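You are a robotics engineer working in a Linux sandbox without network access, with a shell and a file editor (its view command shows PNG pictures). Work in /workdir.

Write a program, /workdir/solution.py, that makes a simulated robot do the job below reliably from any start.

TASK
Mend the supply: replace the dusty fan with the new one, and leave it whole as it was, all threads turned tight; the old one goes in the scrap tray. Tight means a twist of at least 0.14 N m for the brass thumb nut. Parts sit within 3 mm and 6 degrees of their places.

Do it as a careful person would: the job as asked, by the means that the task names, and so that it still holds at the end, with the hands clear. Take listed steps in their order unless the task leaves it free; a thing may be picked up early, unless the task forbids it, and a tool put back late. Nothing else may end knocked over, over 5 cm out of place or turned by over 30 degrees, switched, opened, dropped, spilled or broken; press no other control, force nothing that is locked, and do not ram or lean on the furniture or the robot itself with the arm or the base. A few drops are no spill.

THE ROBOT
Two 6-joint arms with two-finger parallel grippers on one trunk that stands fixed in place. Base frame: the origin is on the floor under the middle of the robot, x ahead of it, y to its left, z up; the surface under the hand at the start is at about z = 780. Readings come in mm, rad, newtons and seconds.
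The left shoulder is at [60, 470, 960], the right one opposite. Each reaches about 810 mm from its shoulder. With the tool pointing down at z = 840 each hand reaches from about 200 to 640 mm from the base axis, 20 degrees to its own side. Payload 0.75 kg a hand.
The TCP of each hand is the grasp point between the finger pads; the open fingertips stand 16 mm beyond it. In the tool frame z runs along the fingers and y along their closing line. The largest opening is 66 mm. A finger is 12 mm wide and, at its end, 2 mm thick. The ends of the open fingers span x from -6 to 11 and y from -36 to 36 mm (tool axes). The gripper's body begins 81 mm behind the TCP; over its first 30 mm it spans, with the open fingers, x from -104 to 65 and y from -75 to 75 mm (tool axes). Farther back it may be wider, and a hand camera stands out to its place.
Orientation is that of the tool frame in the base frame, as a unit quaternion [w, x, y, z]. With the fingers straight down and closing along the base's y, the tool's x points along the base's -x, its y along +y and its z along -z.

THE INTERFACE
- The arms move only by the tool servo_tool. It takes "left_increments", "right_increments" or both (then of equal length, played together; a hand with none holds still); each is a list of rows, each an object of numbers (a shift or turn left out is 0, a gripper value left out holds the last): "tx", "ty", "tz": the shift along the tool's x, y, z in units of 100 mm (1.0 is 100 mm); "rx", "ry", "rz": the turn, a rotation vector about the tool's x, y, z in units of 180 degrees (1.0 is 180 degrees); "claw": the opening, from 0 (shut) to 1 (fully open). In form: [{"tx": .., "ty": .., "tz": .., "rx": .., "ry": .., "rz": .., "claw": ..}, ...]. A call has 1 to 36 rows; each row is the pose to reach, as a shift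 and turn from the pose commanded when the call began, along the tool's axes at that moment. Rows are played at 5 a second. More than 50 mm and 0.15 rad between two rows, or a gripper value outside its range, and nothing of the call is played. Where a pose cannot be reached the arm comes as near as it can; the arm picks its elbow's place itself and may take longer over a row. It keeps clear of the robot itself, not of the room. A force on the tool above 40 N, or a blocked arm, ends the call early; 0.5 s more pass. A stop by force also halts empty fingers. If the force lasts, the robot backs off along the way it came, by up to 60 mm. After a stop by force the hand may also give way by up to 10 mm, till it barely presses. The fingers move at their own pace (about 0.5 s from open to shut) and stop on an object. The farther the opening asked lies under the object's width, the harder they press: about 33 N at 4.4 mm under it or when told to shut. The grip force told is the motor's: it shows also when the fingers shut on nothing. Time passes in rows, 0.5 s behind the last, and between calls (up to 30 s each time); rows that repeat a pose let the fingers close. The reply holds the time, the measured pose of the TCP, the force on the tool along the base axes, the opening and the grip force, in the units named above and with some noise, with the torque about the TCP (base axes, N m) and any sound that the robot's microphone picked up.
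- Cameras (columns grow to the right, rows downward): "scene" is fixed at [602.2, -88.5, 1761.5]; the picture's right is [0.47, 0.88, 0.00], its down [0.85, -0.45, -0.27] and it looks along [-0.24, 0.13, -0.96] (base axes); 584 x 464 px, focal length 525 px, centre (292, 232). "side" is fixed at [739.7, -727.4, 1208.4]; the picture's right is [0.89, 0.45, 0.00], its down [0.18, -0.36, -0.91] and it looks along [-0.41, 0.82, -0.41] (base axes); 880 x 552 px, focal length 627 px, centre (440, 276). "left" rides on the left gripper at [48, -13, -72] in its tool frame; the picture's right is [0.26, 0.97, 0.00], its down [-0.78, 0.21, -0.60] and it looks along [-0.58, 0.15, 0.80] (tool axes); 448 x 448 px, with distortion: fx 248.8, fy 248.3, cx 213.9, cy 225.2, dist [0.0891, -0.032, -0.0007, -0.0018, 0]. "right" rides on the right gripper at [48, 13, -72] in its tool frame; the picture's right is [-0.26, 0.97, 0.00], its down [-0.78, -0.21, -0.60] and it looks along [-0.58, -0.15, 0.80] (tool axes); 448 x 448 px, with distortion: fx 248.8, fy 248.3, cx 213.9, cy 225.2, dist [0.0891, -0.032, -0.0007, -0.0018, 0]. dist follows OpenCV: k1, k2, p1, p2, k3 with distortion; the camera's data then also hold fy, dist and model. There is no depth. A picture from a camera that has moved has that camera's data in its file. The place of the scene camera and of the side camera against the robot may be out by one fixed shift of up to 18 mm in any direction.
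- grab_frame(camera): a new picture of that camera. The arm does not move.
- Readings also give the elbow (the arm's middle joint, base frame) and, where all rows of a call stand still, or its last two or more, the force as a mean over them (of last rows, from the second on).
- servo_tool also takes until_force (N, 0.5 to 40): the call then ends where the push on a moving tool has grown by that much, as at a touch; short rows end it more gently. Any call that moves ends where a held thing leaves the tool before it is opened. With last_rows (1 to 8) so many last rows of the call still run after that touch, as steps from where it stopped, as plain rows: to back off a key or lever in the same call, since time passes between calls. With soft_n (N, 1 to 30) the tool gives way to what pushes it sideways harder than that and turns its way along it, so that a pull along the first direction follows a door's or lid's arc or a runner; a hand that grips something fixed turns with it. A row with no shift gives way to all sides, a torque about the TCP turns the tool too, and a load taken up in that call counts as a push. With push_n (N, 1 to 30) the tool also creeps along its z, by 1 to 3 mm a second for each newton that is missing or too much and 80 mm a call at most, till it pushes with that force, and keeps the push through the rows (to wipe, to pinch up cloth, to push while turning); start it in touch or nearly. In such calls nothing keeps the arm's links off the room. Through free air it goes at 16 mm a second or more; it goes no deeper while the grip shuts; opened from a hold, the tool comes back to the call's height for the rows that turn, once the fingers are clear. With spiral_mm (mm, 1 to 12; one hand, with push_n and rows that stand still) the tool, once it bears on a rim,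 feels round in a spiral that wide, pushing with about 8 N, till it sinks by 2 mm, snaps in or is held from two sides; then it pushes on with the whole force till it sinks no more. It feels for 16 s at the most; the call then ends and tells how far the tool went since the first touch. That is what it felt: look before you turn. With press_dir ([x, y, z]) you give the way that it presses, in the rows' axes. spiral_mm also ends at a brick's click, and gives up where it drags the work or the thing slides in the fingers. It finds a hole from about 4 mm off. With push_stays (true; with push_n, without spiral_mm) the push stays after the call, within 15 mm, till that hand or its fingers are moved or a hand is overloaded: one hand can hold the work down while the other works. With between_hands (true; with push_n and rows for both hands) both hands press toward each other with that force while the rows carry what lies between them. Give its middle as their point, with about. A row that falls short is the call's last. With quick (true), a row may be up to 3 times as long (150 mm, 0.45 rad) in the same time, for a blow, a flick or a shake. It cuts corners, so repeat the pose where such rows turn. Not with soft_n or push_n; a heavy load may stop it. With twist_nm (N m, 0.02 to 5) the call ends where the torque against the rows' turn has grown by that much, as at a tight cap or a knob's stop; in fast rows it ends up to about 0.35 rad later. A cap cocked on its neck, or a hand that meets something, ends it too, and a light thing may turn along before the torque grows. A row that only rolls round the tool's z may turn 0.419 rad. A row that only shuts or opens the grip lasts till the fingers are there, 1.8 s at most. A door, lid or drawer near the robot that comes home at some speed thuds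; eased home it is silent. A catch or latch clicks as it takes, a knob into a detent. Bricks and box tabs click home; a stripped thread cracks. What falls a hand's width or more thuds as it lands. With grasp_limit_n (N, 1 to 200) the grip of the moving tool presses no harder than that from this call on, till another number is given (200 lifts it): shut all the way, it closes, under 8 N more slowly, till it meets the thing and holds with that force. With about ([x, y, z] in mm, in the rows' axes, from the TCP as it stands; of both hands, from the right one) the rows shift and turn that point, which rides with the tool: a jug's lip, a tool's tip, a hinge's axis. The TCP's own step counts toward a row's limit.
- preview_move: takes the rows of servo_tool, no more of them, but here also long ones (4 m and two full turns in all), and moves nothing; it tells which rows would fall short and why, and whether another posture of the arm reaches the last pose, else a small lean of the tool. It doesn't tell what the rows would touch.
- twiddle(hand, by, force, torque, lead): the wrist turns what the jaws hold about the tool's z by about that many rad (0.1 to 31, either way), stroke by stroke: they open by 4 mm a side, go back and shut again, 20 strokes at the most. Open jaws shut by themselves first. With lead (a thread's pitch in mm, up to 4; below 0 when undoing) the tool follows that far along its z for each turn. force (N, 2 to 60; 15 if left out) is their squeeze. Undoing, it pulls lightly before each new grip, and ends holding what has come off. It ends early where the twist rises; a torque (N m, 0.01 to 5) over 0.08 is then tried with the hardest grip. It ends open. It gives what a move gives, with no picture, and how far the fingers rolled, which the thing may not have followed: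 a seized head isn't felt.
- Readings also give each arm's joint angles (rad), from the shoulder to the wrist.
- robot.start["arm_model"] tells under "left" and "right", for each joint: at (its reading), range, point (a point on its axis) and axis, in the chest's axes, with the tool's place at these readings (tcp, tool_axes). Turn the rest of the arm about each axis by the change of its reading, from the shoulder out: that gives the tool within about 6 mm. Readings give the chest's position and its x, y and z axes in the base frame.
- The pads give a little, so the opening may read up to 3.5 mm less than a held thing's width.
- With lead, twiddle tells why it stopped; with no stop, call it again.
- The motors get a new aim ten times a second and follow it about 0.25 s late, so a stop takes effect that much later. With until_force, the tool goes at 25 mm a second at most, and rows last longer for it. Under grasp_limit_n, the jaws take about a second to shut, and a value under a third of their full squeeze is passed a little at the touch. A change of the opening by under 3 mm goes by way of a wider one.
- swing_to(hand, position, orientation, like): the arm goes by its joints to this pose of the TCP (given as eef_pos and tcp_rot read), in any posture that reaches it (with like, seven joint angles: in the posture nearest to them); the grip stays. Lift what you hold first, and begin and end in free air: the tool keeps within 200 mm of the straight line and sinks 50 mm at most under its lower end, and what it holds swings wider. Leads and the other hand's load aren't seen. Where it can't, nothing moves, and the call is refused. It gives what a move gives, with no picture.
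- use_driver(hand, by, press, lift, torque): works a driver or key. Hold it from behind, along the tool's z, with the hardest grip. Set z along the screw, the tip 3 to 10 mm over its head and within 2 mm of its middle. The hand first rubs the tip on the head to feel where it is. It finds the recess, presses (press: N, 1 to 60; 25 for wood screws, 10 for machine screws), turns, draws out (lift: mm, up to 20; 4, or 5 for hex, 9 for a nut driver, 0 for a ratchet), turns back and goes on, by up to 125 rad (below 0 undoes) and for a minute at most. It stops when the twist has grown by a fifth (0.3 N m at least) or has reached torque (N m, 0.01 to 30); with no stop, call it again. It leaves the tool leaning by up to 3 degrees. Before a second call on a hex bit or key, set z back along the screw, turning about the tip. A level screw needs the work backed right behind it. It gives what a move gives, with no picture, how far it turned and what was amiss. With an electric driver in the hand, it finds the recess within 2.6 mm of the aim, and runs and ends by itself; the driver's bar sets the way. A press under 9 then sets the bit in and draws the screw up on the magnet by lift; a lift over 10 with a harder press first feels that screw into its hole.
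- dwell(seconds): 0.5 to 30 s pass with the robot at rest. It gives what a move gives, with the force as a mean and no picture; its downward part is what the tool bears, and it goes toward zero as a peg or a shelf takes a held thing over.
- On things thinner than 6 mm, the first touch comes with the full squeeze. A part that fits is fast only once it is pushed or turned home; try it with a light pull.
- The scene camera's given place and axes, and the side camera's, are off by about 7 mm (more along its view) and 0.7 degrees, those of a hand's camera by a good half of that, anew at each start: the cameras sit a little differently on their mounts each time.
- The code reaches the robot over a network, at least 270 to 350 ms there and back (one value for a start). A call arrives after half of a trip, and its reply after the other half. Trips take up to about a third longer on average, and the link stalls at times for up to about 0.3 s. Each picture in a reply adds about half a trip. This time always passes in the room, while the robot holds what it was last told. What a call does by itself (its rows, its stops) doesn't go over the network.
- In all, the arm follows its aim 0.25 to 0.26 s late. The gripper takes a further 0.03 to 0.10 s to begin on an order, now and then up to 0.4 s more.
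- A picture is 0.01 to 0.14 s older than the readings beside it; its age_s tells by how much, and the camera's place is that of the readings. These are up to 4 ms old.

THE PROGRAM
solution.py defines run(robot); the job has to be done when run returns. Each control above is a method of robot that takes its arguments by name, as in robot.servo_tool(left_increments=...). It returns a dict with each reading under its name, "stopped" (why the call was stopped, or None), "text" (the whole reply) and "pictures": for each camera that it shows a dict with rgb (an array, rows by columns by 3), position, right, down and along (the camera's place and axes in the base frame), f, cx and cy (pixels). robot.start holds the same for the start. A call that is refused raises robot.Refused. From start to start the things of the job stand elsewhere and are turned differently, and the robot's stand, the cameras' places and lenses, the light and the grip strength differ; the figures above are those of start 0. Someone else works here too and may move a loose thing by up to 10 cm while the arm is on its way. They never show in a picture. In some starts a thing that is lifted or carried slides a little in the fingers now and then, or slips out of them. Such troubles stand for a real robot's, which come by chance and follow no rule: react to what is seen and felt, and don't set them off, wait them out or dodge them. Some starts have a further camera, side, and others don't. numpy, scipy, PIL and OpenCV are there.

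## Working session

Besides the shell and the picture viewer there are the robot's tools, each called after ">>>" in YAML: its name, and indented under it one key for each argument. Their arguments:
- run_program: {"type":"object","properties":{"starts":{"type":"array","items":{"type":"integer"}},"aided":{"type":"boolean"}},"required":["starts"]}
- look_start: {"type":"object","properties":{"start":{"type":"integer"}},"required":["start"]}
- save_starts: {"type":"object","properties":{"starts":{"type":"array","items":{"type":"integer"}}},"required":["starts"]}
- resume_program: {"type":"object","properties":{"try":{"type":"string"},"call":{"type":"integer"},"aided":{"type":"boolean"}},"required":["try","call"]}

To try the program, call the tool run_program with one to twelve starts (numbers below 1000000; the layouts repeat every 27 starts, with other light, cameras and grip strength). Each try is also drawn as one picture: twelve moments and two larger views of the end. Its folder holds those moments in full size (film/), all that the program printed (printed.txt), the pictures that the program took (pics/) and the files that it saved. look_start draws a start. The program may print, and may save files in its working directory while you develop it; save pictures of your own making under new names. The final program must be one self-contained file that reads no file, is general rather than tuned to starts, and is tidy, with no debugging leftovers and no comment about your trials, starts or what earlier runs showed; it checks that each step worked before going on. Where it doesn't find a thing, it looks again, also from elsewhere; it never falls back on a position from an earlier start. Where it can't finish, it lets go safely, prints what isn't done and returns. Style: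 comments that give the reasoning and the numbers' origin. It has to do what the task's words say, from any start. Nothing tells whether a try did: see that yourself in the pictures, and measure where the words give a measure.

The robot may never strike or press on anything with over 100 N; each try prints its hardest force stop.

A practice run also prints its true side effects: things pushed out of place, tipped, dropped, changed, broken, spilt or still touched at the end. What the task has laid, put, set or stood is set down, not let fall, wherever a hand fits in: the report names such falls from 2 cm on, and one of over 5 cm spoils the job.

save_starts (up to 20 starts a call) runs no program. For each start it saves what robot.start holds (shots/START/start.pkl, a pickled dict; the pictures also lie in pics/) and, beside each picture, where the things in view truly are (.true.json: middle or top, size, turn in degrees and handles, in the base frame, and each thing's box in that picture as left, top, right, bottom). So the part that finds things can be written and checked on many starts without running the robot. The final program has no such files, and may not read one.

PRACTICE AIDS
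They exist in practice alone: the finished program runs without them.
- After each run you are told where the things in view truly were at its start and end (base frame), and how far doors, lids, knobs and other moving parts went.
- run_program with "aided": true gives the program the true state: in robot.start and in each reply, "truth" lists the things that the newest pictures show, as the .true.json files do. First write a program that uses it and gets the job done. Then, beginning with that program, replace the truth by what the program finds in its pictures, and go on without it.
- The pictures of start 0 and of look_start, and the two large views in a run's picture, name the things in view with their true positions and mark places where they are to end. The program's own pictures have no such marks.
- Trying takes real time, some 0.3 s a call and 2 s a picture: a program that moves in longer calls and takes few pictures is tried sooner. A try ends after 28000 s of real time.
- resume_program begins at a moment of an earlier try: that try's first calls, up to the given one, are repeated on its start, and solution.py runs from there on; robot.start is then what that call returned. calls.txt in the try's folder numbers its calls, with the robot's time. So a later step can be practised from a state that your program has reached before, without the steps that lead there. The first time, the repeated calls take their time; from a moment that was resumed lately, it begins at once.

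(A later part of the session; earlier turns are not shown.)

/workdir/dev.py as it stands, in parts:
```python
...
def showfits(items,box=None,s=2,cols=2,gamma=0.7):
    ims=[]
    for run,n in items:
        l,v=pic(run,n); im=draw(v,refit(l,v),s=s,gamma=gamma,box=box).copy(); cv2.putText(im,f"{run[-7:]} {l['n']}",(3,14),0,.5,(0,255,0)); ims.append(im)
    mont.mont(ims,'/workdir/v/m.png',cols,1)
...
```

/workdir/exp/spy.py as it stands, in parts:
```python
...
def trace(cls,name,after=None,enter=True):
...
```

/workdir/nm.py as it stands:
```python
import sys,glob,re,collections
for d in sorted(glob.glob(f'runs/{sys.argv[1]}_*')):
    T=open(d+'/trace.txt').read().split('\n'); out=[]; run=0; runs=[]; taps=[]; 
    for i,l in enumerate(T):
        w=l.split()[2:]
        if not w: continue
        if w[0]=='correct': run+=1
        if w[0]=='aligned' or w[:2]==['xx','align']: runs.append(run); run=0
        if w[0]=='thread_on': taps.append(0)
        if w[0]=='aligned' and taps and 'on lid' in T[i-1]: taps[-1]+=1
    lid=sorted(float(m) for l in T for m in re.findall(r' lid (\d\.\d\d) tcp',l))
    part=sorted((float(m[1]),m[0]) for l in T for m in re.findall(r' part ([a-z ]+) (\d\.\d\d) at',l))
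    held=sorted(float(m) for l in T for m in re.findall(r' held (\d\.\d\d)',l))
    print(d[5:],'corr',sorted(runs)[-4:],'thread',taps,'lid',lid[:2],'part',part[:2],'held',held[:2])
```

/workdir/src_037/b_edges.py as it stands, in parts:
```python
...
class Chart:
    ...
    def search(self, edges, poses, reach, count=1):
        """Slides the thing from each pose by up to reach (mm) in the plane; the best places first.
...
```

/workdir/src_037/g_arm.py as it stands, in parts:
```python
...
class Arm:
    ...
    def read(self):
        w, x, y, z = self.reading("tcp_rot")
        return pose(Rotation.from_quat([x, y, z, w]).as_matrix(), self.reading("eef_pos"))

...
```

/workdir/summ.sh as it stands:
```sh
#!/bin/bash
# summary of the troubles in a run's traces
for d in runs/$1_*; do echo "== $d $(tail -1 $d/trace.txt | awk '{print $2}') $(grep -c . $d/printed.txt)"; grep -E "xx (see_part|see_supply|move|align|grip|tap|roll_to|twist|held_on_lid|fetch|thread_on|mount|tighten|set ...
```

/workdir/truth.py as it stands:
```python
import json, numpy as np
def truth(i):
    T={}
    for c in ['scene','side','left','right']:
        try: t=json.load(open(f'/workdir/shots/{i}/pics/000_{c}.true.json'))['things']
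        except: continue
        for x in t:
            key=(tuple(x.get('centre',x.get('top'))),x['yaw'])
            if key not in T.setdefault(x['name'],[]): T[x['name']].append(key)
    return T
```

```bash
cd /workdir; ./summ.sh 038 12 && python3 nm.py 038; n=$(grep -n "slipped" runs/038_start216/trace.txt | head -1 | cut -d: -f1); sed -n "$((n-16)),$((n+40))p" runs/038_start216/trace.txt | cut -c1-160
```

```text
== runs/038_start210 874.3 1
== runs/038_start211 1159.4 1
== runs/038_start212 1085.0 2
 349 634.4 xx see_part the thumb nut is not to be seen
 349 634.4 xx align the thumb nut is not to be seen
 349 634.4 xx fetch the thumb nut is not to be seen
 355 646.9 xx see_part the thumb nut is not to be seen
== runs/038_start213 973.9 1
== runs/038_start214 1032.4 1
== runs/038_start215 1024.2 1
== runs/038_start216 994.4 2
 276 524.4 xx move the guard slipped out of the right hand
 276 524.4 xx mount the guard slipped out of the right hand
== runs/038_start217 1044.2 1
== runs/038_start218 1319.1 4
 155 314.7 xx lift_off the dusty fan sticks on the studs
 200 396.5 xx see_part the dusty fan is not to be seen
 200 396.5 xx align the dusty fan is not to be seen
 200 396.5 xx fetch the dusty fan is not to be seen
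 563 1003.1 xx thread_on the thumb nut does not go on the studs
 563 1003.1 xx start_nut the thumb nut does not go on the studs
== runs/038_start220 1225.2 1
 220 414.1 xx see_part the scrap tray is not to be seen
== runs/038_start221 1214.9 2
 218 420.4 xx see_part the new fan is not to be seen
 218 420.4 xx align the new fan is not to be seen
 218 420.4 xx fetch the new fan is not to be seen
 218 420.4 xx mount the new fan is not to be seen
== runs/038_start222 995.8 1
038_start210 corr [3, 3, 5, 6] thread [1, 1, 1, 1] lid [0.89, 0.9] part [(0.82, 'dusty fan'), (0.83, 'scrap tray')] held [0.78, 0.8]
038_start211 corr [6, 7, 7, 13] thread [1, 1, 1, 4] lid [0.88, 0.89] part [(0.8, 'scrap tray'), (0.83, 'new fan')] held [0.82, 0.82]
038_start212 corr [6, 6, 7, 9] thread [1, 1, 2, 1] lid [0.89, 0.9] part [(0.45, 'thumb nut'), (0.88, 'thumb nut')] held [0.82, 0.83]
038_start213 corr [3, 3, 4, 5] thread [1, 1, 1, 1] lid [0.89, 0.9] part [(0.82, 'new fan'), (0.83, 'guard')] held [0.81, 0.82]
038_start214 corr [4, 5, 5, 7] thread [1, 1, 1, 3] lid [0.85, 0.87] part [(0.83, 'new fan'), (0.85, 'thumb nut')] held [0.79, 0.83]
038_start215 corr [3, 3, 4, 5] thread [1, 1, 1, 1] lid [0.83, 0.84] part [(0.37, 'guard'), (0.81, 'thumb nut')] held [0.82, 0.84]
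038_start216 corr [2, 3, 5, 6] thread [1, 1, 1, 1] lid [0.85, 0.85] part [(0.85, 'thumb nut'), (0.86, 'guard')] held [0.85, 0.86]
038_start217 corr [4, 6, 6, 13] thread [1, 1, 1, 4] lid [0.92, 0.93] part [(0.36, 'guard'), (0.83, 'new fan')] held [0.82, 0.83]
038_start218 corr [4, 4, 5, 7] thread [1, 1, 1, 8, 1] lid [0.85, 0.89] part [(0.85, 'dusty fan'), (0.85, 'thumb nut')] held [0.73, 0.8]
038_start220 corr [5, 5, 6, 8] thread [1, 1, 1, 3, 3] lid [0.83, 0.87] part [(0.81, 'thumb nut'), (0.87, 'dusty fan')] held [0.82, 0.82]
038_start221 corr [5, 6, 10, 10] thread [1, 2, 3, 1] lid [0.86, 0.9] part [(0.82, 'guard'), (0.83, 'new fan')] held [0.89, 0.89]
038_start222 corr [4, 5, 6, 7] thread [1, 1, 1, 1] lid [0.83, 0.83] part [(0.84, 'thumb nut'), (0.9, 'guard')] held [0.82, 0.82]
 264  505.1        part guard 0.93 at [ 478.9 -108.2  780. ] -130 tilt 0 tcp [ 0.8 -0.8 78.5] err [-2.3 -1.3 -1.1] []
 264  505.1        close_in  R   
 265  507.9          move r [ 478. -108.  825.] miss [-0.3  0.1  1.  -0.2 -0.1  0. ] slack 45 lead [-34  -6]
 266  507.9          part guard 0.97 at [ 478.8 -107.8  780. ] -130 tilt 0 tcp [ 0.4 -0.9 46. ] err [-2.3 -1.2 -1. ] []
 266  507.9          aligned
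 267  510.8          move r [ 478. -107.  801.] miss [-0.4  0.3  0.7  0.1 -0.   0.1] slack 47 lead [-34  -5]
 268  510.8          part guard 0.96 at [ 478.8 -107.7  780. ] -130 tilt 0 tcp [ 0.1 -1.3 22. ] err [-2.  -1.3 -1.1] []
 269  512.9          correct [ 0.3 -0.1 -5.  -0.   0.1  0. ]
 270  512.9          part guard 0.97 at [ 478.8 -107.4  780. ] -129 tilt 0 tcp [-2.  -0.7 18.9] err [-2.2 -1.3 -1.1] []
 271  515.2          correct [-1.5 -1.3 -1.9 -0.5  0.3  0. ]
 272  515.2          part guard 0.98 at [ 478.3 -108.   780. ] -129 tilt 0 tcp [-0.2 -0.4 16.2] err [-2.5 -1.2 -1.3] []
 272  515.2          aligned
 273  517.2        gripped 48.9 33.1 [ 0.4  0.  16.2]
 274  520.2        move r [ 478. -107.  841.] miss [ 0.5 -0.6 -3.3 -0.3  0.2  0.1] slack 42 lead [-37  -8]
 275  523.1    move r [ 478. -108.  920.] miss [ 2.   0.6 -4.3 -0.3 -0.  -0. ] slack 23 lead [-42 -12]
 276  524.4    !! servo_tool ['stopped in row 3 (right hand): the held thing left the tool; the commanded pose is now the measured one']
 276  524.4    xx move the guard slipped out of the right hand
 276  524.4    xx mount the guard slipped out of the right hand
 276  524.4  clear_hands 
 276  524.4    put_away  R
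 277  525.8      xx put_away the guard slipped out of the right hand
 278  527.3    recover  R guard [ 473.8 -108.6  905.4]
 278  527.3      find  R guard [ 473.8 -108.6  930. ]
 280  530.0        move r [ 474. -109.  930.] miss [ 0.5 -1.4  0.3  0.1 -0.1  0. ] slack 27 lead [-41 -11]
 281  530.0        part guard 0.91 at [ 417.4 -134.5  779.9] 145 tilt 1 tcp [-34.7 -54.2 149.3] err [-2.5 -1.2 -1.3] []
 281  530.0  visit_supply  R 66.0
 282  533.7    move r [356. -64. 922.] miss [ 2.1 -0.5  3.9  0.4 -0.4  0.1] slack 73 lead [-37  -8]
 283  533.7    lid 0.93 tcp [11.   2.2 94.8] tilt 0.8 at [364. -55.] -130 err [-3.6 -0.4 -1.1]
 283  533.7  mount  guard
 283  533.7    make_ready  guard  8.0 
 283  533.7      fetch  guard 
 283  533.7        find  R guard [ 414.2 -133.8  911.9]
 284  536.9          move r [ 414. -134.  920.] miss [-0.9  1.4  3.1  0.3 -0.  -0.4] slack 89 lead [-34  -6]
 285  538.6          move r [ 414. -134.  912.] miss [-0.7 -0.4  1.8 -0.1 -0.   0. ] slack 92 lead [-32  -4]
 286  538.6          part guard 0.86 at [ 415.  -131.8  779.4] 144 tilt 2 tcp [ -1.8  -1.  134.2] err [-3.6 -0.4 -1.1] []
 287  541.2        move r [ 412. -133.  920.] miss [ 1.9  0.7 -1.2  0.  -0.2 -0.1] slack 93 lead [-34  -5]
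 288  543.6        move r [ 412. -133.  861.] miss [-1.7  0.6  1.3  0.3 -0.  -0.1] slack 111 lead [-32  -3]
 289  543.6        part guard 0.90 at [ 415.2 -132.   778.9] 145 tilt 1 tcp [ 5.4  2.3 83.8] err [-3.6 -0.4 -1.1] []
 289  543.6        close_in  R   
 290  546.9          move r [ 415. -132.  824.] miss [-2.7 -0.4 -1.2 -0.1  0.4 -0. ] slack 109 lead [-33  -4]
 291  546.9          part guard 0.88 at [ 415.4 -131.9  778.7] 145 tilt 1 tcp [ 3.1  2.1 43.9] err [-3.6 -0.4 -1.1] []
 292  549.1          correct [ 2.9  0.5  1.1  0.2 -0.4  0.1]
 293  549.1          part guard 0.88 at [ 415.2 -131.9  778.5] 145 tilt 1 tcp [ 1.9 -1.2 45.4] err [-3.6 -0.4 -1.1] []
 293  549.1          aligned
 294  552.1          move r [ 415. -132.  800.] miss [ 1.4 -0.2  0.   0.1 -0.2  0.2] slack 111 lead [-33  -4]
 295  552.1          part guard 0.91 at [ 415.6 -131.9  778.7] 145 tilt 1 tcp [ 0.  -0.4 20.9] err [-3.6 -0.4 -1.1] []
 296  554.3          correct [-1.1  0.2 -3.9 -0.4  0.2 -0.1]
 297  554.3          part guard 0.90 at [ 416.5 -132.7  778.4] 144 tilt 1 tcp [ 2.5  1.1 15.4] err [-3.6 -0.4 -1.1] []
 298  556.5          correct [ 1.8  0.   1.5  0.1 -0.3 -0.1]
 299  556.5          part guard 0.93 at [ 415.6 -132.1  778.8] 145 tilt 1 tcp [ 0.7  0.8 15.7] err [-3.6 -0.4 -1.1] []
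 299  556.5          aligned
 300  558.8        gripped 48.9 32.4 [ 0.7 -0.  15.7]
 301  561.9        move r [ 415. -133.  839.] miss [-0.4 -0.7  0.3  0.1 -0.  -0.1] slack 107 lead [-36  -7]
 301  561.9      lay_aside  R R 
 301  561.9        set_down  R [ 478.8 -105.5  780. ] 66.0
 302  564.9          move r [ 415. -134.  920.] miss [ 1.  -1.3 -1.1  0.3  0.  -0.1] slack 88 lead [-37  -8]
 303  566.9          move r [ 478. -105.  920.] miss [ 0.7 -2.1  2.6 -0.  -0.2 -0. ] slack 24 lead [-35  -5]
```

```bash
cd /workdir && n=$(grep -n "sticks" runs/038_start218/trace.txt | head -1 | cut -d: -f1); sed -n "$((n-32)),$((n+40))p" runs/038_start218/trace.txt | cut -c1-150
```

```text
 138  288.5        move l [431. 123. 865.] miss [-0.5  0.1 -1.5  0.   0.3  0.4] slack 93 lead [-32  -5]
 139  288.5        lid 0.98 tcp [24.8 -0.1 34.3] tilt 1.5 at [438. 147.] -109 err [-3.1  3.8  0.4]
 139  288.5        held 0.85 1 [ 0.9  0.2 21. ] axis [-0.4 -0.8] gap 49.0
 139  288.5        on lid [25.13 -0.73 13.32] rot [ 0.2 -0.5  0.6] []
 140  291.9        move l [431. 123. 880.] miss [-1.7 -0.2 -2.1  0.1  0.1 -0.1] slack 88 lead [-32  -5]
 141  291.9        lid 0.96 tcp [25.2 -0.3 48.1] tilt 0.8 at [438. 146.] -109 err [-2.6  3.9  0.2]
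 141  291.9        held 0.83 1 [ 0.9  0.2 20.9] axis [-0.5 -0.8] gap 49.0
 141  291.9        on lid [25.31 -1.09 27.18] rot [-0.1  0.1  0.1] []
 142  295.4        move l [431. 123. 894.] miss [-0.4  0.5 -2.3  0.2  0.4 -0.1] slack 83 lead [-32  -5]
 143  295.4        lid 0.94 tcp [24.5  0.1 61.3] tilt 0.6 at [438. 146.] -110 err [-2.9  4.1  0.2]
 143  295.4        held 0.84 6 [ 1.2  0.1 26.3] axis [-2.4 -0.3] gap 49.0
 143  295.4        on lid [24.67 -1.03 35.01] rot [-2.1 -0.2  0.2] []
 143  295.4        lower_on 
 144  298.9          move l [430. 123. 881.] miss [-1.1 -0.3 -1.6  0.1  0.   0. ] slack 93 lead [-32  -5]
 145  298.9          lid 0.98 tcp [25.8 -1.  49.7] tilt 2.2 at [438. 147.] -109 err [-2.6  3.9  0.2]
 145  298.9          held 0.84 1 [ 1.2  0.1 26.3] axis [-2.4 -0.3] gap 49.0
 145  298.9          on lid [25.93 -1.16 23.39] rot [-0.2 -0.1 -0.1] []
 146  301.7          move l [430. 123. 871.] miss [-0.9 -0.6 -1.  -0.   0.3 -0.1] slack 95 lead [-32  -5]
 147  301.7          lid 0.97 tcp [25.8 -0.6 39.5] tilt 2.3 at [438. 147.] -109 err [-2.8  3.9  0.1]
 147  301.7          held 0.88 1 [ 1.2  0.1 26.3] axis [-2.4 -0.2] gap 49.0
 147  301.7          on lid [25.88 -0.78 13.22] rot [-0.1 -0.2 -0.4] []
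 148  304.6          move l [430. 123. 860.] miss [-0.9  0.1  0.1  0.2  0.4 -0.1] slack 96 lead [-32  -5]
 149  304.6          lid 0.98 tcp [25.6 -0.1 30.4] tilt 2.0 at [438. 147.] -109 err [-2.8  3.7  0.1]
 149  304.6          held 0.91 1 [ 1.2  0.  26.2] axis [-2.4 -0.1] gap 49.0
 149  304.6          on lid [25.74 -0.41  4.18] rot [-0.4 -0.2 -0. ] []
 150  306.9          tap 7.0 -> 3.3
 151  308.6          tap 5.0 -> 0.1
 152  310.2          tap 5.0 -> 0.0
 153  310.2          lid 0.98 tcp [25.8 -0.4 27.1] tilt 1.7 at [438. 147.] -109 err [-2.7  3.8  0.3]
 153  310.2          held 0.91 1 [ 1.1  0.  26.3] axis [-2. -0.] gap 49.0
 153  310.2          on lid [25.83 -0.72  0.78] rot [-0.3 -0.2  0.2] []
 155  314.7        move l [428. 124. 883.] miss [-1.6 -0.9 -0.8 -0.  -0.  -0. ] slack 92 lead [-33  -5]
 155  314.7        xx lift_off the dusty fan sticks on the studs
 155  314.7      xx take_off the dusty fan sticks on the studs
 155  314.7    xx scrap_old_fan the dusty fan sticks on the studs
 155  314.7  clear_hands 
 156  316.9    move l [426. 123. 920.] miss [-1.4 -0.2 -2.   0.4  0.2  0. ] slack 81 lead [-35  -7]
 156  316.9  visit_supply  L 66.0
 157  318.6    move l [434. 135. 922.] miss [ 0.3  0.7  1.1  0.1 -0.1  0.1] slack 78 lead [-34  -6]
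 158  318.6    lid 0.97 tcp [ 9.4  2.4 93.1] tilt 0.7 at [436. 146.] -110 err [-2.7  3.2  0.8]
 158  318.6  scrap_old_fan 
 158  318.6    take_off  dusty fan
 158  318.6      visit_supply  L 66.0
 159  320.9        move l [432. 134. 922.] miss [-1.3 -0.7 -1.2  0.1  0.2 -0.1] slack 82 lead [-35  -7]
 160  320.9        lid 0.96 tcp [13.  -1.4 90.8] tilt 0.2 at [436. 145.] -110 err [-2.7  3.1  0.8]
 160  320.9      close_in  L   
 161  324.0        move l [428. 122. 878.] miss [-0.3 -0.4  2.3 -0.3 -0.  -0.3] slack 87 lead [-33  -5]
 162  324.0        lid 0.96 tcp [26.2 -0.1 50.4] tilt 0.2 at [437. 146.] -109 err [-2.6  3.2  0.8]
 162  324.0        aligned
 163  327.1        move l [430. 122. 854.] miss [ 0.4  0.4 -0.4  0.   0.1 -0.1] slack 92 lead [-33  -5]
 164  327.1        lid 0.92 tcp [25.1  0.7 23.3] tilt 0.1 at [438. 146.] -109 err [-2.9  3.4  0.7]
 165  329.7        correct [ 0.3 -0.  -3.3 -0.1  0.1  0.2]
 166  329.7        lid 0.93 tcp [24.2 -1.2 21.3] tilt 0.4 at [438. 146.] -109 err [-2.5  3.2  0.7]
 167  331.9        correct [ 1.8 -1.5 -1.3 -0.2 -0.3  0.1]
 168  331.9        lid 0.85 tcp [25.6  1.5 19.6] tilt 0.3 at [438. 146.] -109 err [-2.7  3.2  0.7]
 168  331.9        aligned
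 169  336.5      gripped 49.0 33.2 [ 1.6  0.  19.6]
 170  336.5      held 0.90 1 [ 2.  -0.1 19. ] axis [-0.9  0.7] gap 49.0
 170  336.5      lift_off 
 171  339.9        move l [431. 122. 864.] miss [-0.2  0.1 -1.8  0.1  0.1  0.5] slack 90 lead [-33  -5]
 172  339.9        lid 0.93 tcp [25.3  2.9 32. ] tilt 1.5 at [437. 147.] -110 err [-2.7  3.7  0.7]
 172  339.9        held 0.88 1 [ 2.1 -0.1 18.9] axis [-0.9  0.6] gap 49.0
 172  339.9        on lid [25.02  1.1  13.06] rot [-0.   0.7  1.2] []
 173  343.4        move l [430. 123. 878.] miss [ 0.7  0.5 -2.  -0.1  0.2  0.2] slack 89 lead [-33  -5]
 174  343.4        lid 0.96 tcp [24.5  0.6 46.2] tilt 1.5 at [438. 147.] -109 err [-2.4  4.   0.2]
 174  343.4        held 0.89 1 [ 2.1 -0.1 18.9] axis [-1.   0.4] gap 49.0
 174  343.4        on lid [24.42 -1.01 27.2 ] rot [ 0.4  0.  -0.4] []
 175  347.0        move l [431. 122. 892.] miss [-0.6 -1.3 -1.4 -0.1  0.1  0.3] slack 83 lead [-33  -5]
 176  347.0        lid 0.93 tcp [26.3  1.8 60.4] tilt 0.9 at [438. 146.] -109 err [-2.6  4.   0.2]
 176  347.0        held 0.89 1 [ 2.  -0.1 18.9] axis [-1.   0.6] gap 49.0
 176  347.0        on lid [26.3   0.01 41.4 ] rot [-0.1 -0.3  0.4] []
 176  347.0    lay_in_tray  L
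 176  347.0    lay_aside  L R
```

```bash
cd /workdir && n=$(grep -n "xx thread_on" runs/038_start218/trace.txt | head -1 | cut -d: -f1); sed -n "$((n-150)),$((n+3))p" runs/038_start218/trace.txt | grep -v " lid 0" | cut -c1-130 | sed 's/   */ /g'
```

```text
 492 922.0 held 0.89 1 [ 1.1 -0.2 17. ] axis [-0.2 0.2] gap 18.4
 492 922.0 on lid [45.36 21.57 36.7 ] rot [-0.1 -0.5] []
 493 924.3 correct [-0.2 0.7 1.3 0.2 0.5 -0. ]
 494 924.3 lid 1.00 tcp [44.6 20.6 53.7] tilt 0.2 at [438. 144.] -110 err [-2.1 1.9 -1.8]
 494 924.3 held 0.84 1 [ 1.2 -0.2 16.9] axis [-0.4 0.2] gap 18.4
 494 924.3 on lid [45.28 21.64 36.83] rot [-0. -0.6] []
 495 926.5 correct [-0.3 0.7 1.2 0.3 0.6 0. ]
 496 926.5 lid 1.00 tcp [44.4 20.4 53.6] tilt 0.3 at [438. 144.] -110 err [-2.2 1.9 -1.8]
 496 926.5 held 0.84 1 [ 1.1 -0.1 16.9] axis [-0.4 0.3] gap 18.4
 496 926.5 on lid [45.12 21.44 36.76] rot [-0. -0.8] []
 496 926.5 aligned
 497 928.8 tap 5.8 -> 0.7
 498 928.8 lid 1.00 tcp [44.3 20.3 53.1] tilt 0.2 at [438. 144.] -110 err [-2. 2. -1.8]
 498 928.8 held 0.95 1 [ 1.2 -0.1 16.9] axis [-0.7 0.3] gap 18.4
 498 928.8 on lid [44.99 21.27 36.24] rot [-0.1 -0.7] []
 499 931.0 tap 5.2 -> 0.1
 500 931.0 held 0.86 1 [ 1.2 -0.1 16.8] axis [-1. 0.4] gap 18.4
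 500 931.0 on lid [45.19 21.53 36.19] rot [-0.2 -0.9] []
 501 933.3 tap -2.8 -> -0.2
 502 933.3 lid 1.00 tcp [44.2 20.4 53.1] tilt 0.2 at [438. 144.] -110 err [-2.1 1.9 -1.7]
 502 933.3 held 0.84 1 [ 1.3 -0.1 16.9] axis [-1. 0.4] gap 18.4
 502 933.3 on lid [44.97 21.41 36.21] rot [-0.2 -1. ] []
 503 935.5 correct [-1.8 1.2 1.8 0.5 0.9 0. ]
 504 935.5 lid 1.00 tcp [42.7 17.6 53.2] tilt 0.8 at [438. 144.] -110 err [-2.1 2. -1.6]
 504 935.5 held 0.96 1 [ 1.1 -0.2 17. ] axis [-0.7 0.4] gap 18.4
 504 935.5 on lid [43.13 18.38 36.23] rot [ 0.4 -0.1] []
 505 937.7 correct [ 0.4 -1.6 1.8 -0.3 0.2 0. ]
 506 937.7 lid 1.00 tcp [43.3 18.6 53.4] tilt 0.6 at [437. 144.] -110 err [-2.1 2.1 -1.7]
 506 937.7 held 0.96 1 [ 1. -0.2 17.1] axis [-0.3 0.4] gap 18.4
 506 937.7 on lid [43.66 19.34 36.31] rot [ 0.6 -0.2] []
 507 939.9 correct [-0.3 -0.8 1.7 -0.5 0.4 -0. ]
 508 939.9 lid 1.00 tcp [44. 19.3 55.2] tilt 0.3 at [438. 144.] -110 err [-2. 1.9 -1.7]
 508 939.9 held 0.88 1 [ 1.2 -0.1 16.9] axis [-0.2 0.5] gap 18.4
 508 939.9 on lid [44.69 20.16 38.32] rot [ 0.5 -0.3] []
 508 939.9 aligned
 509 942.1 tap 7.3 -> 2.1
 510 942.1 lid 1.00 tcp [43.9 18.5 53.1] tilt 0.5 at [438. 144.] -110 err [-2. 1.9 -1.7]
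 510 942.1 held 0.93 1 [ 1.2 -0.1 17. ] axis [-0.4 0.5] gap 18.4
 510 942.1 on lid [44.54 19.25 36.14] rot [ 0.5 -0.3] []
 511 944.6 tap 5.1 -> 0.0
 512 944.6 lid 1.00 tcp [44.4 19. 53.1] tilt 0.4 at [437. 144.] -110 err [-2. 1.9 -1.9]
 512 944.6 held 0.98 1 [ 1.1 -0.1 16.9] axis [-0.5 0.5] gap 18.4
 512 944.6 on lid [45. 19.8 36.22] rot [ 0.4 -0.4] []
 513 946.9 tap -2.8 -> -0.7
 514 946.9 lid 1.00 tcp [45. 18.3 53.7] tilt 0.2 at [438. 144.] -110 err [-2.1 1.7 -1.6]
 514 946.9 held 0.91 1 [ 1.1 -0.2 16.8] axis [-0.4 0.5] gap 18.4
 514 946.9 on lid [45.56 19.29 36.87] rot [ 0.1 -0.8] []
 515 949.1 correct [ 0.7 -0.9 1.1 0.2 0.8 -0. ]
 516 949.1 held 0.96 1 [ 1.1 -0.4 16.8] axis [-0.1 0.5] gap 18.4
 516 949.1 on lid [47.34 23.33 39.95] rot [-0. -1.4] []
 517 951.4 correct [-2.1 1.9 -1.9 0.5 1.3 -0. ]
 518 951.4 lid 1.00 tcp [45.6 19.7 56.8] tilt 0.1 at [437. 144.] -110 err [-2. 1.8 -1.6]
 518 951.4 held 0.83 1 [ 1.1 -0.3 16.7] axis [-0.1 0.5] gap 18.4
 518 951.4 on lid [46.14 20.84 40.12] rot [ 0.3 -0.5] []
 519 953.6 correct [-0.2 -0.1 -2.1 -0.1 0.6 -0. ]
 520 953.6 lid 1.00 tcp [45.5 19.2 55.3] tilt 0.3 at [438. 144.] -110 err [-2.1 1.8 -1.8]
 520 953.6 held 0.85 1 [ 1.2 -0.3 16.6] axis [-0.2 0.5] gap 18.4
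 520 953.6 on lid [46.1 20.34 38.65] rot [ 0.1 -0.8] []
 520 953.6 aligned
 521 955.8 tap 7.6 -> 2.7
 522 955.8 lid 1.00 tcp [45.9 19.4 53. ] tilt 0.2 at [438. 144.] -110 err [-1.7 1.8 -1.8]
 522 955.8 held 0.91 1 [ 1.1 -0.3 16.8] axis [-0.2 0.6] gap 18.4
 522 955.8 on lid [46.46 20.49 36.2 ] rot [ 0.3 -0.7] []
 523 958.1 tap 5.2 -> -0.1
 524 958.1 lid 1.00 tcp [46. 19.5 53.1] tilt 0.2 at [438. 144.] -110 err [-1.7 1.7 -1.9]
 524 958.1 held 0.84 1 [ 1. -0.2 16.9] axis [-0.1 0.7] gap 18.4
 524 958.1 on lid [46.54 20.48 36.2 ] rot [ 0.3 -0.8] []
 525 960.3 tap -2.8 -> -0.9
 526 960.3 lid 1.00 tcp [45.7 19. 53.8] tilt 0.1 at [438. 144.] -110 err [-1.9 1.8 -1.8]
 526 960.3 held 0.87 1 [ 1.1 -0.3 16.9] axis [-0.6 0.6] gap 18.4
 526 960.3 on lid [46.18 19.94 36.86] rot [ 0.1 -0.9] []
 527 962.6 correct [ 1.6 1.2 1.1 0.3 0.9 -0. ]
 528 962.6 lid 1.00 tcp [43.9 20.4 53.8] tilt 0.4 at [438. 144.] -110 err [-2. 1.9 -1.8]
 528 962.6 held 0.80 1 [ 1.1 -0.1 17. ] axis [-0.5 0.7] gap 18.4
 528 962.6 on lid [44.6 21.41 36.86] rot [ 0.2 -1.2] []
 528 962.6 aligned
 529 964.8 tap 5.9 -> 0.7
 530 964.8 lid 1.00 tcp [44.1 20.7 53.1] tilt 0.2 at [438. 144.] -110 err [-2. 1.9 -1.8]
 530 964.8 held 0.91 1 [ 1.2 -0.2 16.9] axis [-0.6 0.7] gap 18.4
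 530 964.8 on lid [44.74 21.76 36.19] rot [ 0.2 -1.1] []
 531 967.1 tap 5.2 -> 0.0
 532 967.1 lid 1.00 tcp [44.2 20.8 53. ] tilt 0.2 at [438. 144.] -110 err [-2.1 1.9 -1.8]
 532 967.1 held 0.91 1 [ 1.3 -0.2 16.8] axis [-1. 0.7] gap 18.4
 532 967.1 on lid [44.89 21.93 36.23] rot [-0. -1.4] []
 533 969.3 tap -2.8 -> -0.4
 534 969.3 lid 1.00 tcp [44.1 20.8 53.4] tilt 0.2 at [438. 144.] -110 err [-2.1 1.9 -1.8]
 534 969.3 held 0.91 1 [ 1.3 -0.2 16.8] axis [-1. 0.7] gap 18.4
 534 969.3 on lid [44.83 21.95 36.6 ] rot [ 0. -1.4] []
 535 971.6 correct [-2.5 1. 1.4 0.5 1.3 0. ]
 536 971.6 lid 1.00 tcp [45.2 17.1 53.1] tilt 0.8 at [438. 144.] -110 err [-2.2 1.8 -1.7]
 536 971.6 held 0.96 1 [ 1.2 -0.2 16.7] axis [-0.7 0.8] gap 18.4
 536 971.6 on lid [45.77 17.96 36.37] rot [ 0.5 -0.4] []
 537 973.8 correct [ 1.5 0.5 1.6 -0.3 0.5 0. ]
 538 973.8 lid 1.00 tcp [45.3 17.4 53.3] tilt 1.0 at [437. 144.] -110 err [-2.2 1.8 -1.5]
 538 973.8 held 0.96 1 [ 1.2 -0.2 16.7] axis [-0.4 0.8] gap 18.4
 538 973.8 on lid [45.77 18.16 36.6 ] rot [0.8 0. ] []
 539 976.0 correct [ 1.3 0.5 1.4 -0.8 0.2 0. ]
 540 976.0 lid 1.00 tcp [43.2 19.1 54.5] tilt 0.4 at [438. 144.] -110 err [-2.3 1.9 -1.7]
 540 976.0 held 0.84 1 [ 1.1 -0.2 16.8] axis [-0.4 0.9] gap 18.4
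 540 976.0 on lid [43.78 19.99 37.73] rot [ 0.6 -0.6] []
 541 978.3 correct [-0.9 -0.8 0.3 -0.4 0.8 -0. ]
 542 978.3 lid 1.00 tcp [43.4 18.6 53.9] tilt 0.4 at [438. 144.] -110 err [-2.1 1.9 -1.8]
 542 978.3 held 0.93 1 [ 1. -0.2 17. ] axis [-0.3 0.9] gap 18.4
 542 978.3 on lid [43.83 19.38 36.97] rot [ 0.8 -0.7] []
 543 980.5 correct [-0.4 -0.9 1. -0.5 0.9 -0. ]
 544 980.5 lid 1.00 tcp [44.7 18.2 54.8] tilt 0.5 at [437. 144.] -110 err [-1.8 1.8 -1.7]
 544 980.5 held 0.95 1 [ 1.1 -0.2 16.9] axis [-0.7 0.9] gap 18.4
 544 980.5 on lid [45.16 19.05 37.88] rot [ 0.5 -0.7] []
 544 980.5 aligned
 545 982.8 tap 6.9 -> 1.7
 546 982.8 lid 1.00 tcp [45. 18.3 53. ] tilt 0.4 at [438. 144.] -110 err [-1.9 1.8 -1.8]
 546 982.8 held 0.98 1 [ 1.1 -0.3 16.8] axis [-0.4 0.9] gap 18.4
 546 982.8 on lid [45.46 19.29 36.26] rot [ 0.7 -0.6] []
 547 985.1 tap 5.3 -> -0.2
 548 985.1 lid 1.00 tcp [45. 18.2 53. ] tilt 0.4 at [437. 144.] -110 err [-2.1 1.8 -1.8]
 548 985.1 held 0.96 1 [ 1.2 -0.3 16.7] axis [-0.4 0.9] gap 18.4
 548 985.1 on lid [45.51 19.22 36.31] rot [ 0.7 -0.6] []
 549 987.3 tap -2.7 -> -4.4
 550 987.3 lid 1.00 tcp [44.4 17.4 57.3] tilt 0.2 at [438. 144.] -110 err [-2.2 1.8 -1.9]
 550 987.3 held 0.93 1 [ 1.3 -0. 16.6] axis [-0.1 1.1] gap 18.4
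 550 987.3 on lid [45.22 18.37 40.72] rot [ 0.8 -1. ] []
 551 989.6 correct [ 2.2 -1.9 -2.7 -0.4 1.2 -0. ]
 552 989.6 lid 1.00 tcp [46.1 20.9 58.3] tilt 1.1 at [437. 144.] -110 err [-2.2 1.7 -1.8]
 552 989.6 held 0.89 1 [ 0.9 -0.3 16.9] axis [0.2 0.9] gap 18.4
 552 989.6 on lid [46.65 22.1 41.43] rot [ 0.4 -1.5] []
 553 991.9 correct [-0.8 0.7 -3.4 0.1 1.5 -0. ]
 554 991.9 lid 1.00 tcp [46.8 21.3 57.9] tilt 1.0 at [437. 144.] -110 err [-2.1 1.8 -1.8]
 554 991.9 held 0.89 1 [ 0.9 -0.4 17. ] axis [0.5 0.9] gap 18.4
 554 991.9 on lid [47.27 22.46 40.92] rot [ 0.6 -1.2] []
 555 994.1 correct [-1. 1.4 -2.9 -0.2 1.3 -0. ]
 556 994.1 lid 1.00 tcp [45.9 19. 55.3] tilt 0.1 at [437. 144.] -110 err [-2. 1.7 -1.7]
 556 994.1 held 0.89 1 [ 1.1 -0.3 16.7] axis [0.3 0.9] gap 18.4
 556 994.1 on lid [46.33 20.06 38.58] rot [ 0.9 -0.5] []
 557 996.4 correct [ 0.8 -0.1 -0.6 -0.7 0.8 -0. ]
 558 996.4 lid 1.00 tcp [46. 19.2 55.3] tilt 0.1 at [437. 144.] -110 err [-2.1 1.7 -1.6]
 558 996.4 held 0.94 1 [ 1.1 -0.4 16.6] axis [0.2 1. ] gap 18.4
 558 996.4 on lid [46.46 20.31 38.72] rot [ 0.8 -0.6] []
 558 996.4 aligned
 559 998.6 tap 7.7 -> 2.6
 560 998.6 lid 1.00 tcp [46.1 19.2 53. ] tilt 0.2 at [437. 144.] -110 err [-1.8 1.7 -1.7]
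 560 998.6 held 0.89 1 [ 1.1 -0.4 16.9] axis [-0.2 1. ] gap 18.4
 560 998.6 on lid [46.47 20.21 36.16] rot [ 0.7 -0.6] []
 561 1000.8 tap 5.2 -> -0.1
 562 1000.8 lid 1.00 tcp [46.6 19.9 52.9] tilt 0.3 at [438. 144.] -110 err [-2. 1.7 -1.7]
 562 1000.8 held 0.89 1 [ 1. -0.4 17. ] axis [-0.2 1. ] gap 18.4
 562 1000.8 on lid [46.92 20.75 35.92] rot [ 0.8 -0.6] []
 563 1003.1 tap -3.1 -> -0.2
 563 1003.1 xx thread_on the thumb nut does not go on the studs
 563 1003.1 xx start_nut the thumb nut does not go on the studs
 563 1003.1 xx put_on_nut the thumb nut does not go on the studs
 563 1003.1 clear_hands 
```

```bash
cd /workdir && cat > t114.py <<'EOF'
import glob,re,numpy as np
np.set_printoptions(precision=2,suppress=True,linewidth=200)
rows=[]
for f in sorted(glob.glob('runs/03[4678]_*/trace.txt')):
    T=open(f).read().split('\n'); cur=None
    for i,l in enumerate(T):
        w=l.split()[2:]
        if not w: continue
        if w[0]=='thread_on':
            cur=dict(f=f,tries=[],ind=len(l)-len(l[12:].lstrip()),line=i); rows.append(cur); pre=None; continue
        if cur is None: continue
        ind=len(l)-len(l[12:].lstrip())
        if ind<=cur['ind']: cur=None; continue
        if w[0]=='on':
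            v=np.array(re.search(r'\[([^\]]*)\]',l).group(1).split(),float); last=v
            if cur['tries'] and cur.get('down'): cur['tries'][-1]['after']=v
        if w[0]=='aligned': cur['tries'].append(dict(before=last)); cur['down']=False
        if w[0]=='tap' and cur['tries']:
            cur['down']=float(w[1])>0
            if float(w[1])<0: cur['tries'][-1]['up']=float(w[3])
        if w[0]=='correct': cur['down']=False
nut=[r for r in rows if r['tries'] and abs(r['tries'][0]['before'][0]-25)>10]
print(len(nut),np.bincount([len(r['tries']) for r in nut]))
B=[]
for r in nut:
    s=np.array([5,-20,0]) if r['tries'][0]['before'][0]<25 else np.array([45,20,0])
    B.append(r['tries'][-1]['after']-s)
    if len(r['tries'])>=3:
        print(r['f'][5:17],s[0],' | '.join(f"{(t['before']-s)[:2]}>{(t['after']-s)} up{t.get('up')}" for t in r['tries']))
B=np.array(B); print(B.mean(0),B.std(0),np.percentile(np.hypot(B[:,0],B[:,1]),[50,75,90,97,100]))
ups=[t['up'] for r in rows for t in r['tries'] if 'up' in t]; print(np.sort(ups))
EOF
python3 t114.py
```

```text
98 [ 0 75  9  7  2  2  2  0  1]
034_start169 45 [0.11 1.04]>[-0.61  0.16 35.58] up-0.5 | [0.18 0.03]>[-0.48  0.28 35.34] up-0.2 | [-0.07  1.37]>[-0.13  0.72 34.77] up-2.4 | [-1.12 -0.55]>[-1.12 -0.54 35.03] up-0.3 | [ 1.55 -0.18]>[ 1.24 -0.99 35.44] up-7.4 | [-0.54  1.49]>[ 0.61  0.82 31.34] upNone
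036_start179 45 [-0.65 -0.38]>[ 1.15 -1.99 35.12] up-3.8 | [-0.89 -0.09]>[ 0.28 -0.77 35.24] up-3.0 | [-1.41  0.95]>[-0.28  0.21 31.72] upNone
036_start190 45 [-0.92 -0.09]>[-0.54  0.84 34.71] up0.7 | [-0.62 -0.49]>[ 0.67 -1.43 34.61] up-5.9 | [-1.24  1.19]>[ 0.22  0.69 34.44] up-2.6 | [-0.19 -1.03]>[ 0.34 -1.93 34.37] up-5.1 | [0.56 0.86]>[ 0.83  0.88 34.27] up-3.7 | [-1.45 -0.08]>[-1.22  0.71 30.54] upNone
036_start190 5 [ 0.13 -0.16]>[ 0.13 -0.3  35.25] up-3.0 | [-0.47 -0.34]>[-0.06 -0.62 35.36] up-2.3 | [-1.54  0.35]>[ 0.32  1.43 34.64] up-8.2 | [-0.61 -1.68]>[-0.87 -1.91 35.36] up-3.4 | [0.18 0.48]>[-0.45  1.64 31.38] upNone
036_start195 5 [0.   0.46]>[ 0.43  0.81 34.12] up0.4 | [0.55 0.1 ]>[ 0.63  1.14 34.26] up-6.0 | [0.86 0.38]>[-0.95 -0.68 32.69] upNone
036_start195 45 [ 0.43 -0.28]>[-0.48 -0.66 36.09] up-1.6 | [0.01 0.32]>[-0.47  0.35 36.12] up-2.0 | [1.05 1.1 ]>[ 1.26  1.34 35.58] up-0.2 | [-1.03 -0.36]>[-0.83 -0.81 36.16] up0.1 | [ 0.53 -0.56]>[ 0.82 -0.5  32.37] upNone
037_start199 45 [-0.93 -0.23]>[ 0.8  -0.22 34.69] up-3.1 | [0.05 0.03]>[ 0.53  0.   34.52] up-2.5 | [-0.67  0.66]>[-1.07  0.16 30.39] upNone
038_start211 45 [ 0.   -0.09]>[-0.34 -0.47 34.21] up-5.4 | [-0.11  0.03]>[ 0.33 -0.68 33.74] up-5.0 | [0.59 1.11]>[ 0.95 -0.01 33.98] up-2.7 | [-0.9   0.11]>[ 0.23  0.21 30.58] upNone
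038_start214 45 [-0.58  0.24]>[ 0.31 -0.16 38.14] up2.2 | [0.11 0.52]>[ 0.47  0.78 33.73] up-11.3 | [-1.35  0.48]>[ 0.15  0.74 32.38] upNone
038_start217 5 [-0.85  0.48]>[-1.54  0.56 34.6 ] up-1.8 | [ 0.11 -0.08]>[-0.23 -0.65 37.64] up1.8 | [-1.29  1.23]>[-0.65  1.43 34.72] up-10.1 | [-1.11 -1.  ]>[ 0.07 -0.79 30.83] upNone
038_start218 45 [-0.16  0.07]>[-0.08  0.16 36.31] up-0.4 | [0.3  0.83]>[ 0.16  0.71 35.94] up-0.8 | [0.12 1.44]>[ 0.19  1.53 36.19] up-0.2 | [-0.31  0.16]>[ 0.   -0.2  36.22] up-0.7 | [1.1  0.34]>[ 1.54  0.48 36.2 ] up-0.9 | [-0.4   1.41]>[-0.11  1.93 36.23] up-0.4 | [ 0.16 -0.95]>[ 0.51 -0.78 36.31] up-4.4 | [1.46 0.31]>[ 1.92  0.75 35.92] up-0.2
038_start220 45 [-0.59  0.51]>[ 0.35 -0.25 33.91] up-6.1 | [0.11 0.33]>[ 0.45 -0.14 33.86] up-6.2 | [-1.33  1.2 ]>[-0.98  0.51 31.72] upNone
038_start220 5 [-0.81  0.31]>[ 1.01 -0.04 34.71] up-7.7 | [-0.53 -0.26]>[ 0.07 -0.33 34.71] up-4.7 | [-1.09  1.02]>[-0.17  1.01 31.66] upNone
038_start221 45 [ 0.17 -0.28]>[ 0.14  0.07 33.97] up-8.4 | [-0.66  0.34]>[ 0.11 -0.66 34.27] up-3.3 | [-0.84  1.07]>[-0.64  0.73 33.47] upNone
[ 0.15  0.18 31.65] [0.52 0.63 0.98] [0.75 0.99 1.18 1.57 2.06]
[-11.3 -10.7 -10.7 -10.1  -8.4  -8.2  -8.2  -8.   -7.7  -7.6  -7.4  -6.2  -6.1  -6.   -5.9  -5.9  -5.4  -5.1  -5.   -4.8  -4.7  -4.7  -4.7  -4.6  -4.4  -4.3  -4.3  -3.8  -3.7  -3.6  -3.4  -3.4  -3.3
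  -3.3  -3.1  -3.   -3.   -3.   -2.8  -2.7  -2.6  -2.5  -2.4  -2.3  -2.1  -2.   -1.9  -1.8  -1.6  -0.9  -0.8  -0.7  -0.5  -0.4  -0.4  -0.4  -0.3  -0.3  -0.2  -0.2  -0.2  -0.2  -0.2   0.1   0.4   0.7
   1.8   2.2]
```

```bash
cd /workdir && n=$(grep -n "xx thread_on" runs/038_start218/trace.txt | head -1 | cut -d: -f1); sed -n "$((n+40)),$((n+100))p" runs/038_start218/trace.txt | grep  "on lid\|tap\|thread\|held\|roll" | cut -c1-130 | sed 's/   */ /g'; python3 - <<'EOF'
from dev import *
showfits([('038_start218',512),('038_start218',546)],box=(100,150,340,390),s=3)
EOF
```

```text
 600 1071.8 rolled -2.39 gap 18.4 M [-0.15 -0.18 -0.02]
 600 1071.8 thread_on 
 603 1075.1 held 0.91 1 [ 1.4 0. 18. ] axis [-0.1 -0. ] gap 18.4
 603 1075.1 on lid [47.59 19.64 57.41] rot [ 0.9 -0.7] []
 605 1078.0 held 0.89 1 [ 1.6 -0.1 18.1] axis [-0.1 -0.1] gap 18.4
 605 1078.0 on lid [44.06 21.66 43.96] rot [-1.1 0.3] []
 607 1080.2 held 1.00 1 [ 1.6 -0.1 18. ] axis [-0.7 -0.1] gap 18.4
 607 1080.2 on lid [43.73 20.24 36.97] rot [-1.5 0.7] []
 609 1082.4 held 1.00 1 [ 1.6 -0.1 18.1] axis [-1.1 -0.1] gap 18.4
 609 1082.4 on lid [45.41 20.58 35.89] rot [-2.1 0.4] []
 611 1084.7 held 1.00 1 [ 1.7 -0.1 18.1] axis [-1.4 -0.1] gap 18.4
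 611 1084.7 on lid [45.26 19.98 37.97] rot [-2.2 0.2] []
 612 1086.9 tap 7.0 -> 5.2
 613 1086.9 held 1.00 1 [ 1.7 -0.1 18.1] axis [-1.3 -0.1] gap 18.4
 613 1086.9 on lid [45.3 21.13 32.74] rot [-2. 0.7] []
 614 1091.3 rolled 2.39 gap 18.4 M [ 0.3 0.11 -0.01]
 615 1091.3 held 0.98 1 [ 1.6 -0. 18.3] axis [-1.6 -0.1] gap 18.4
 615 1091.3 on lid [43.81 20.68 30.9 ] rot [ 0.1 -0.3] []
 616 1095.7 rolled -2.38 gap 32.4 M [-0.22 -0.17 0. ]
 619 1100.8 rolled 2.39 gap 19.1 M [ 0.15 -0.02 0.03]
 620 1104.6 rolled -2.40 gap 32.0 M [-0.02 0.08 -0.03]
 622 1109.1 rolled 2.39 gap 19.1 M [0.11 0.1 0.02]
 623 1112.9 rolled -2.39 gap 32.0 M [ 0.09 0.18 -0.02]
 627 1119.7 rolled 2.39 gap 19.1 M [-0.26 -0.12 0.09]
 628 1123.5 rolled -2.39 gap 32.0 M [-0.18 -0.19 0.01]
```

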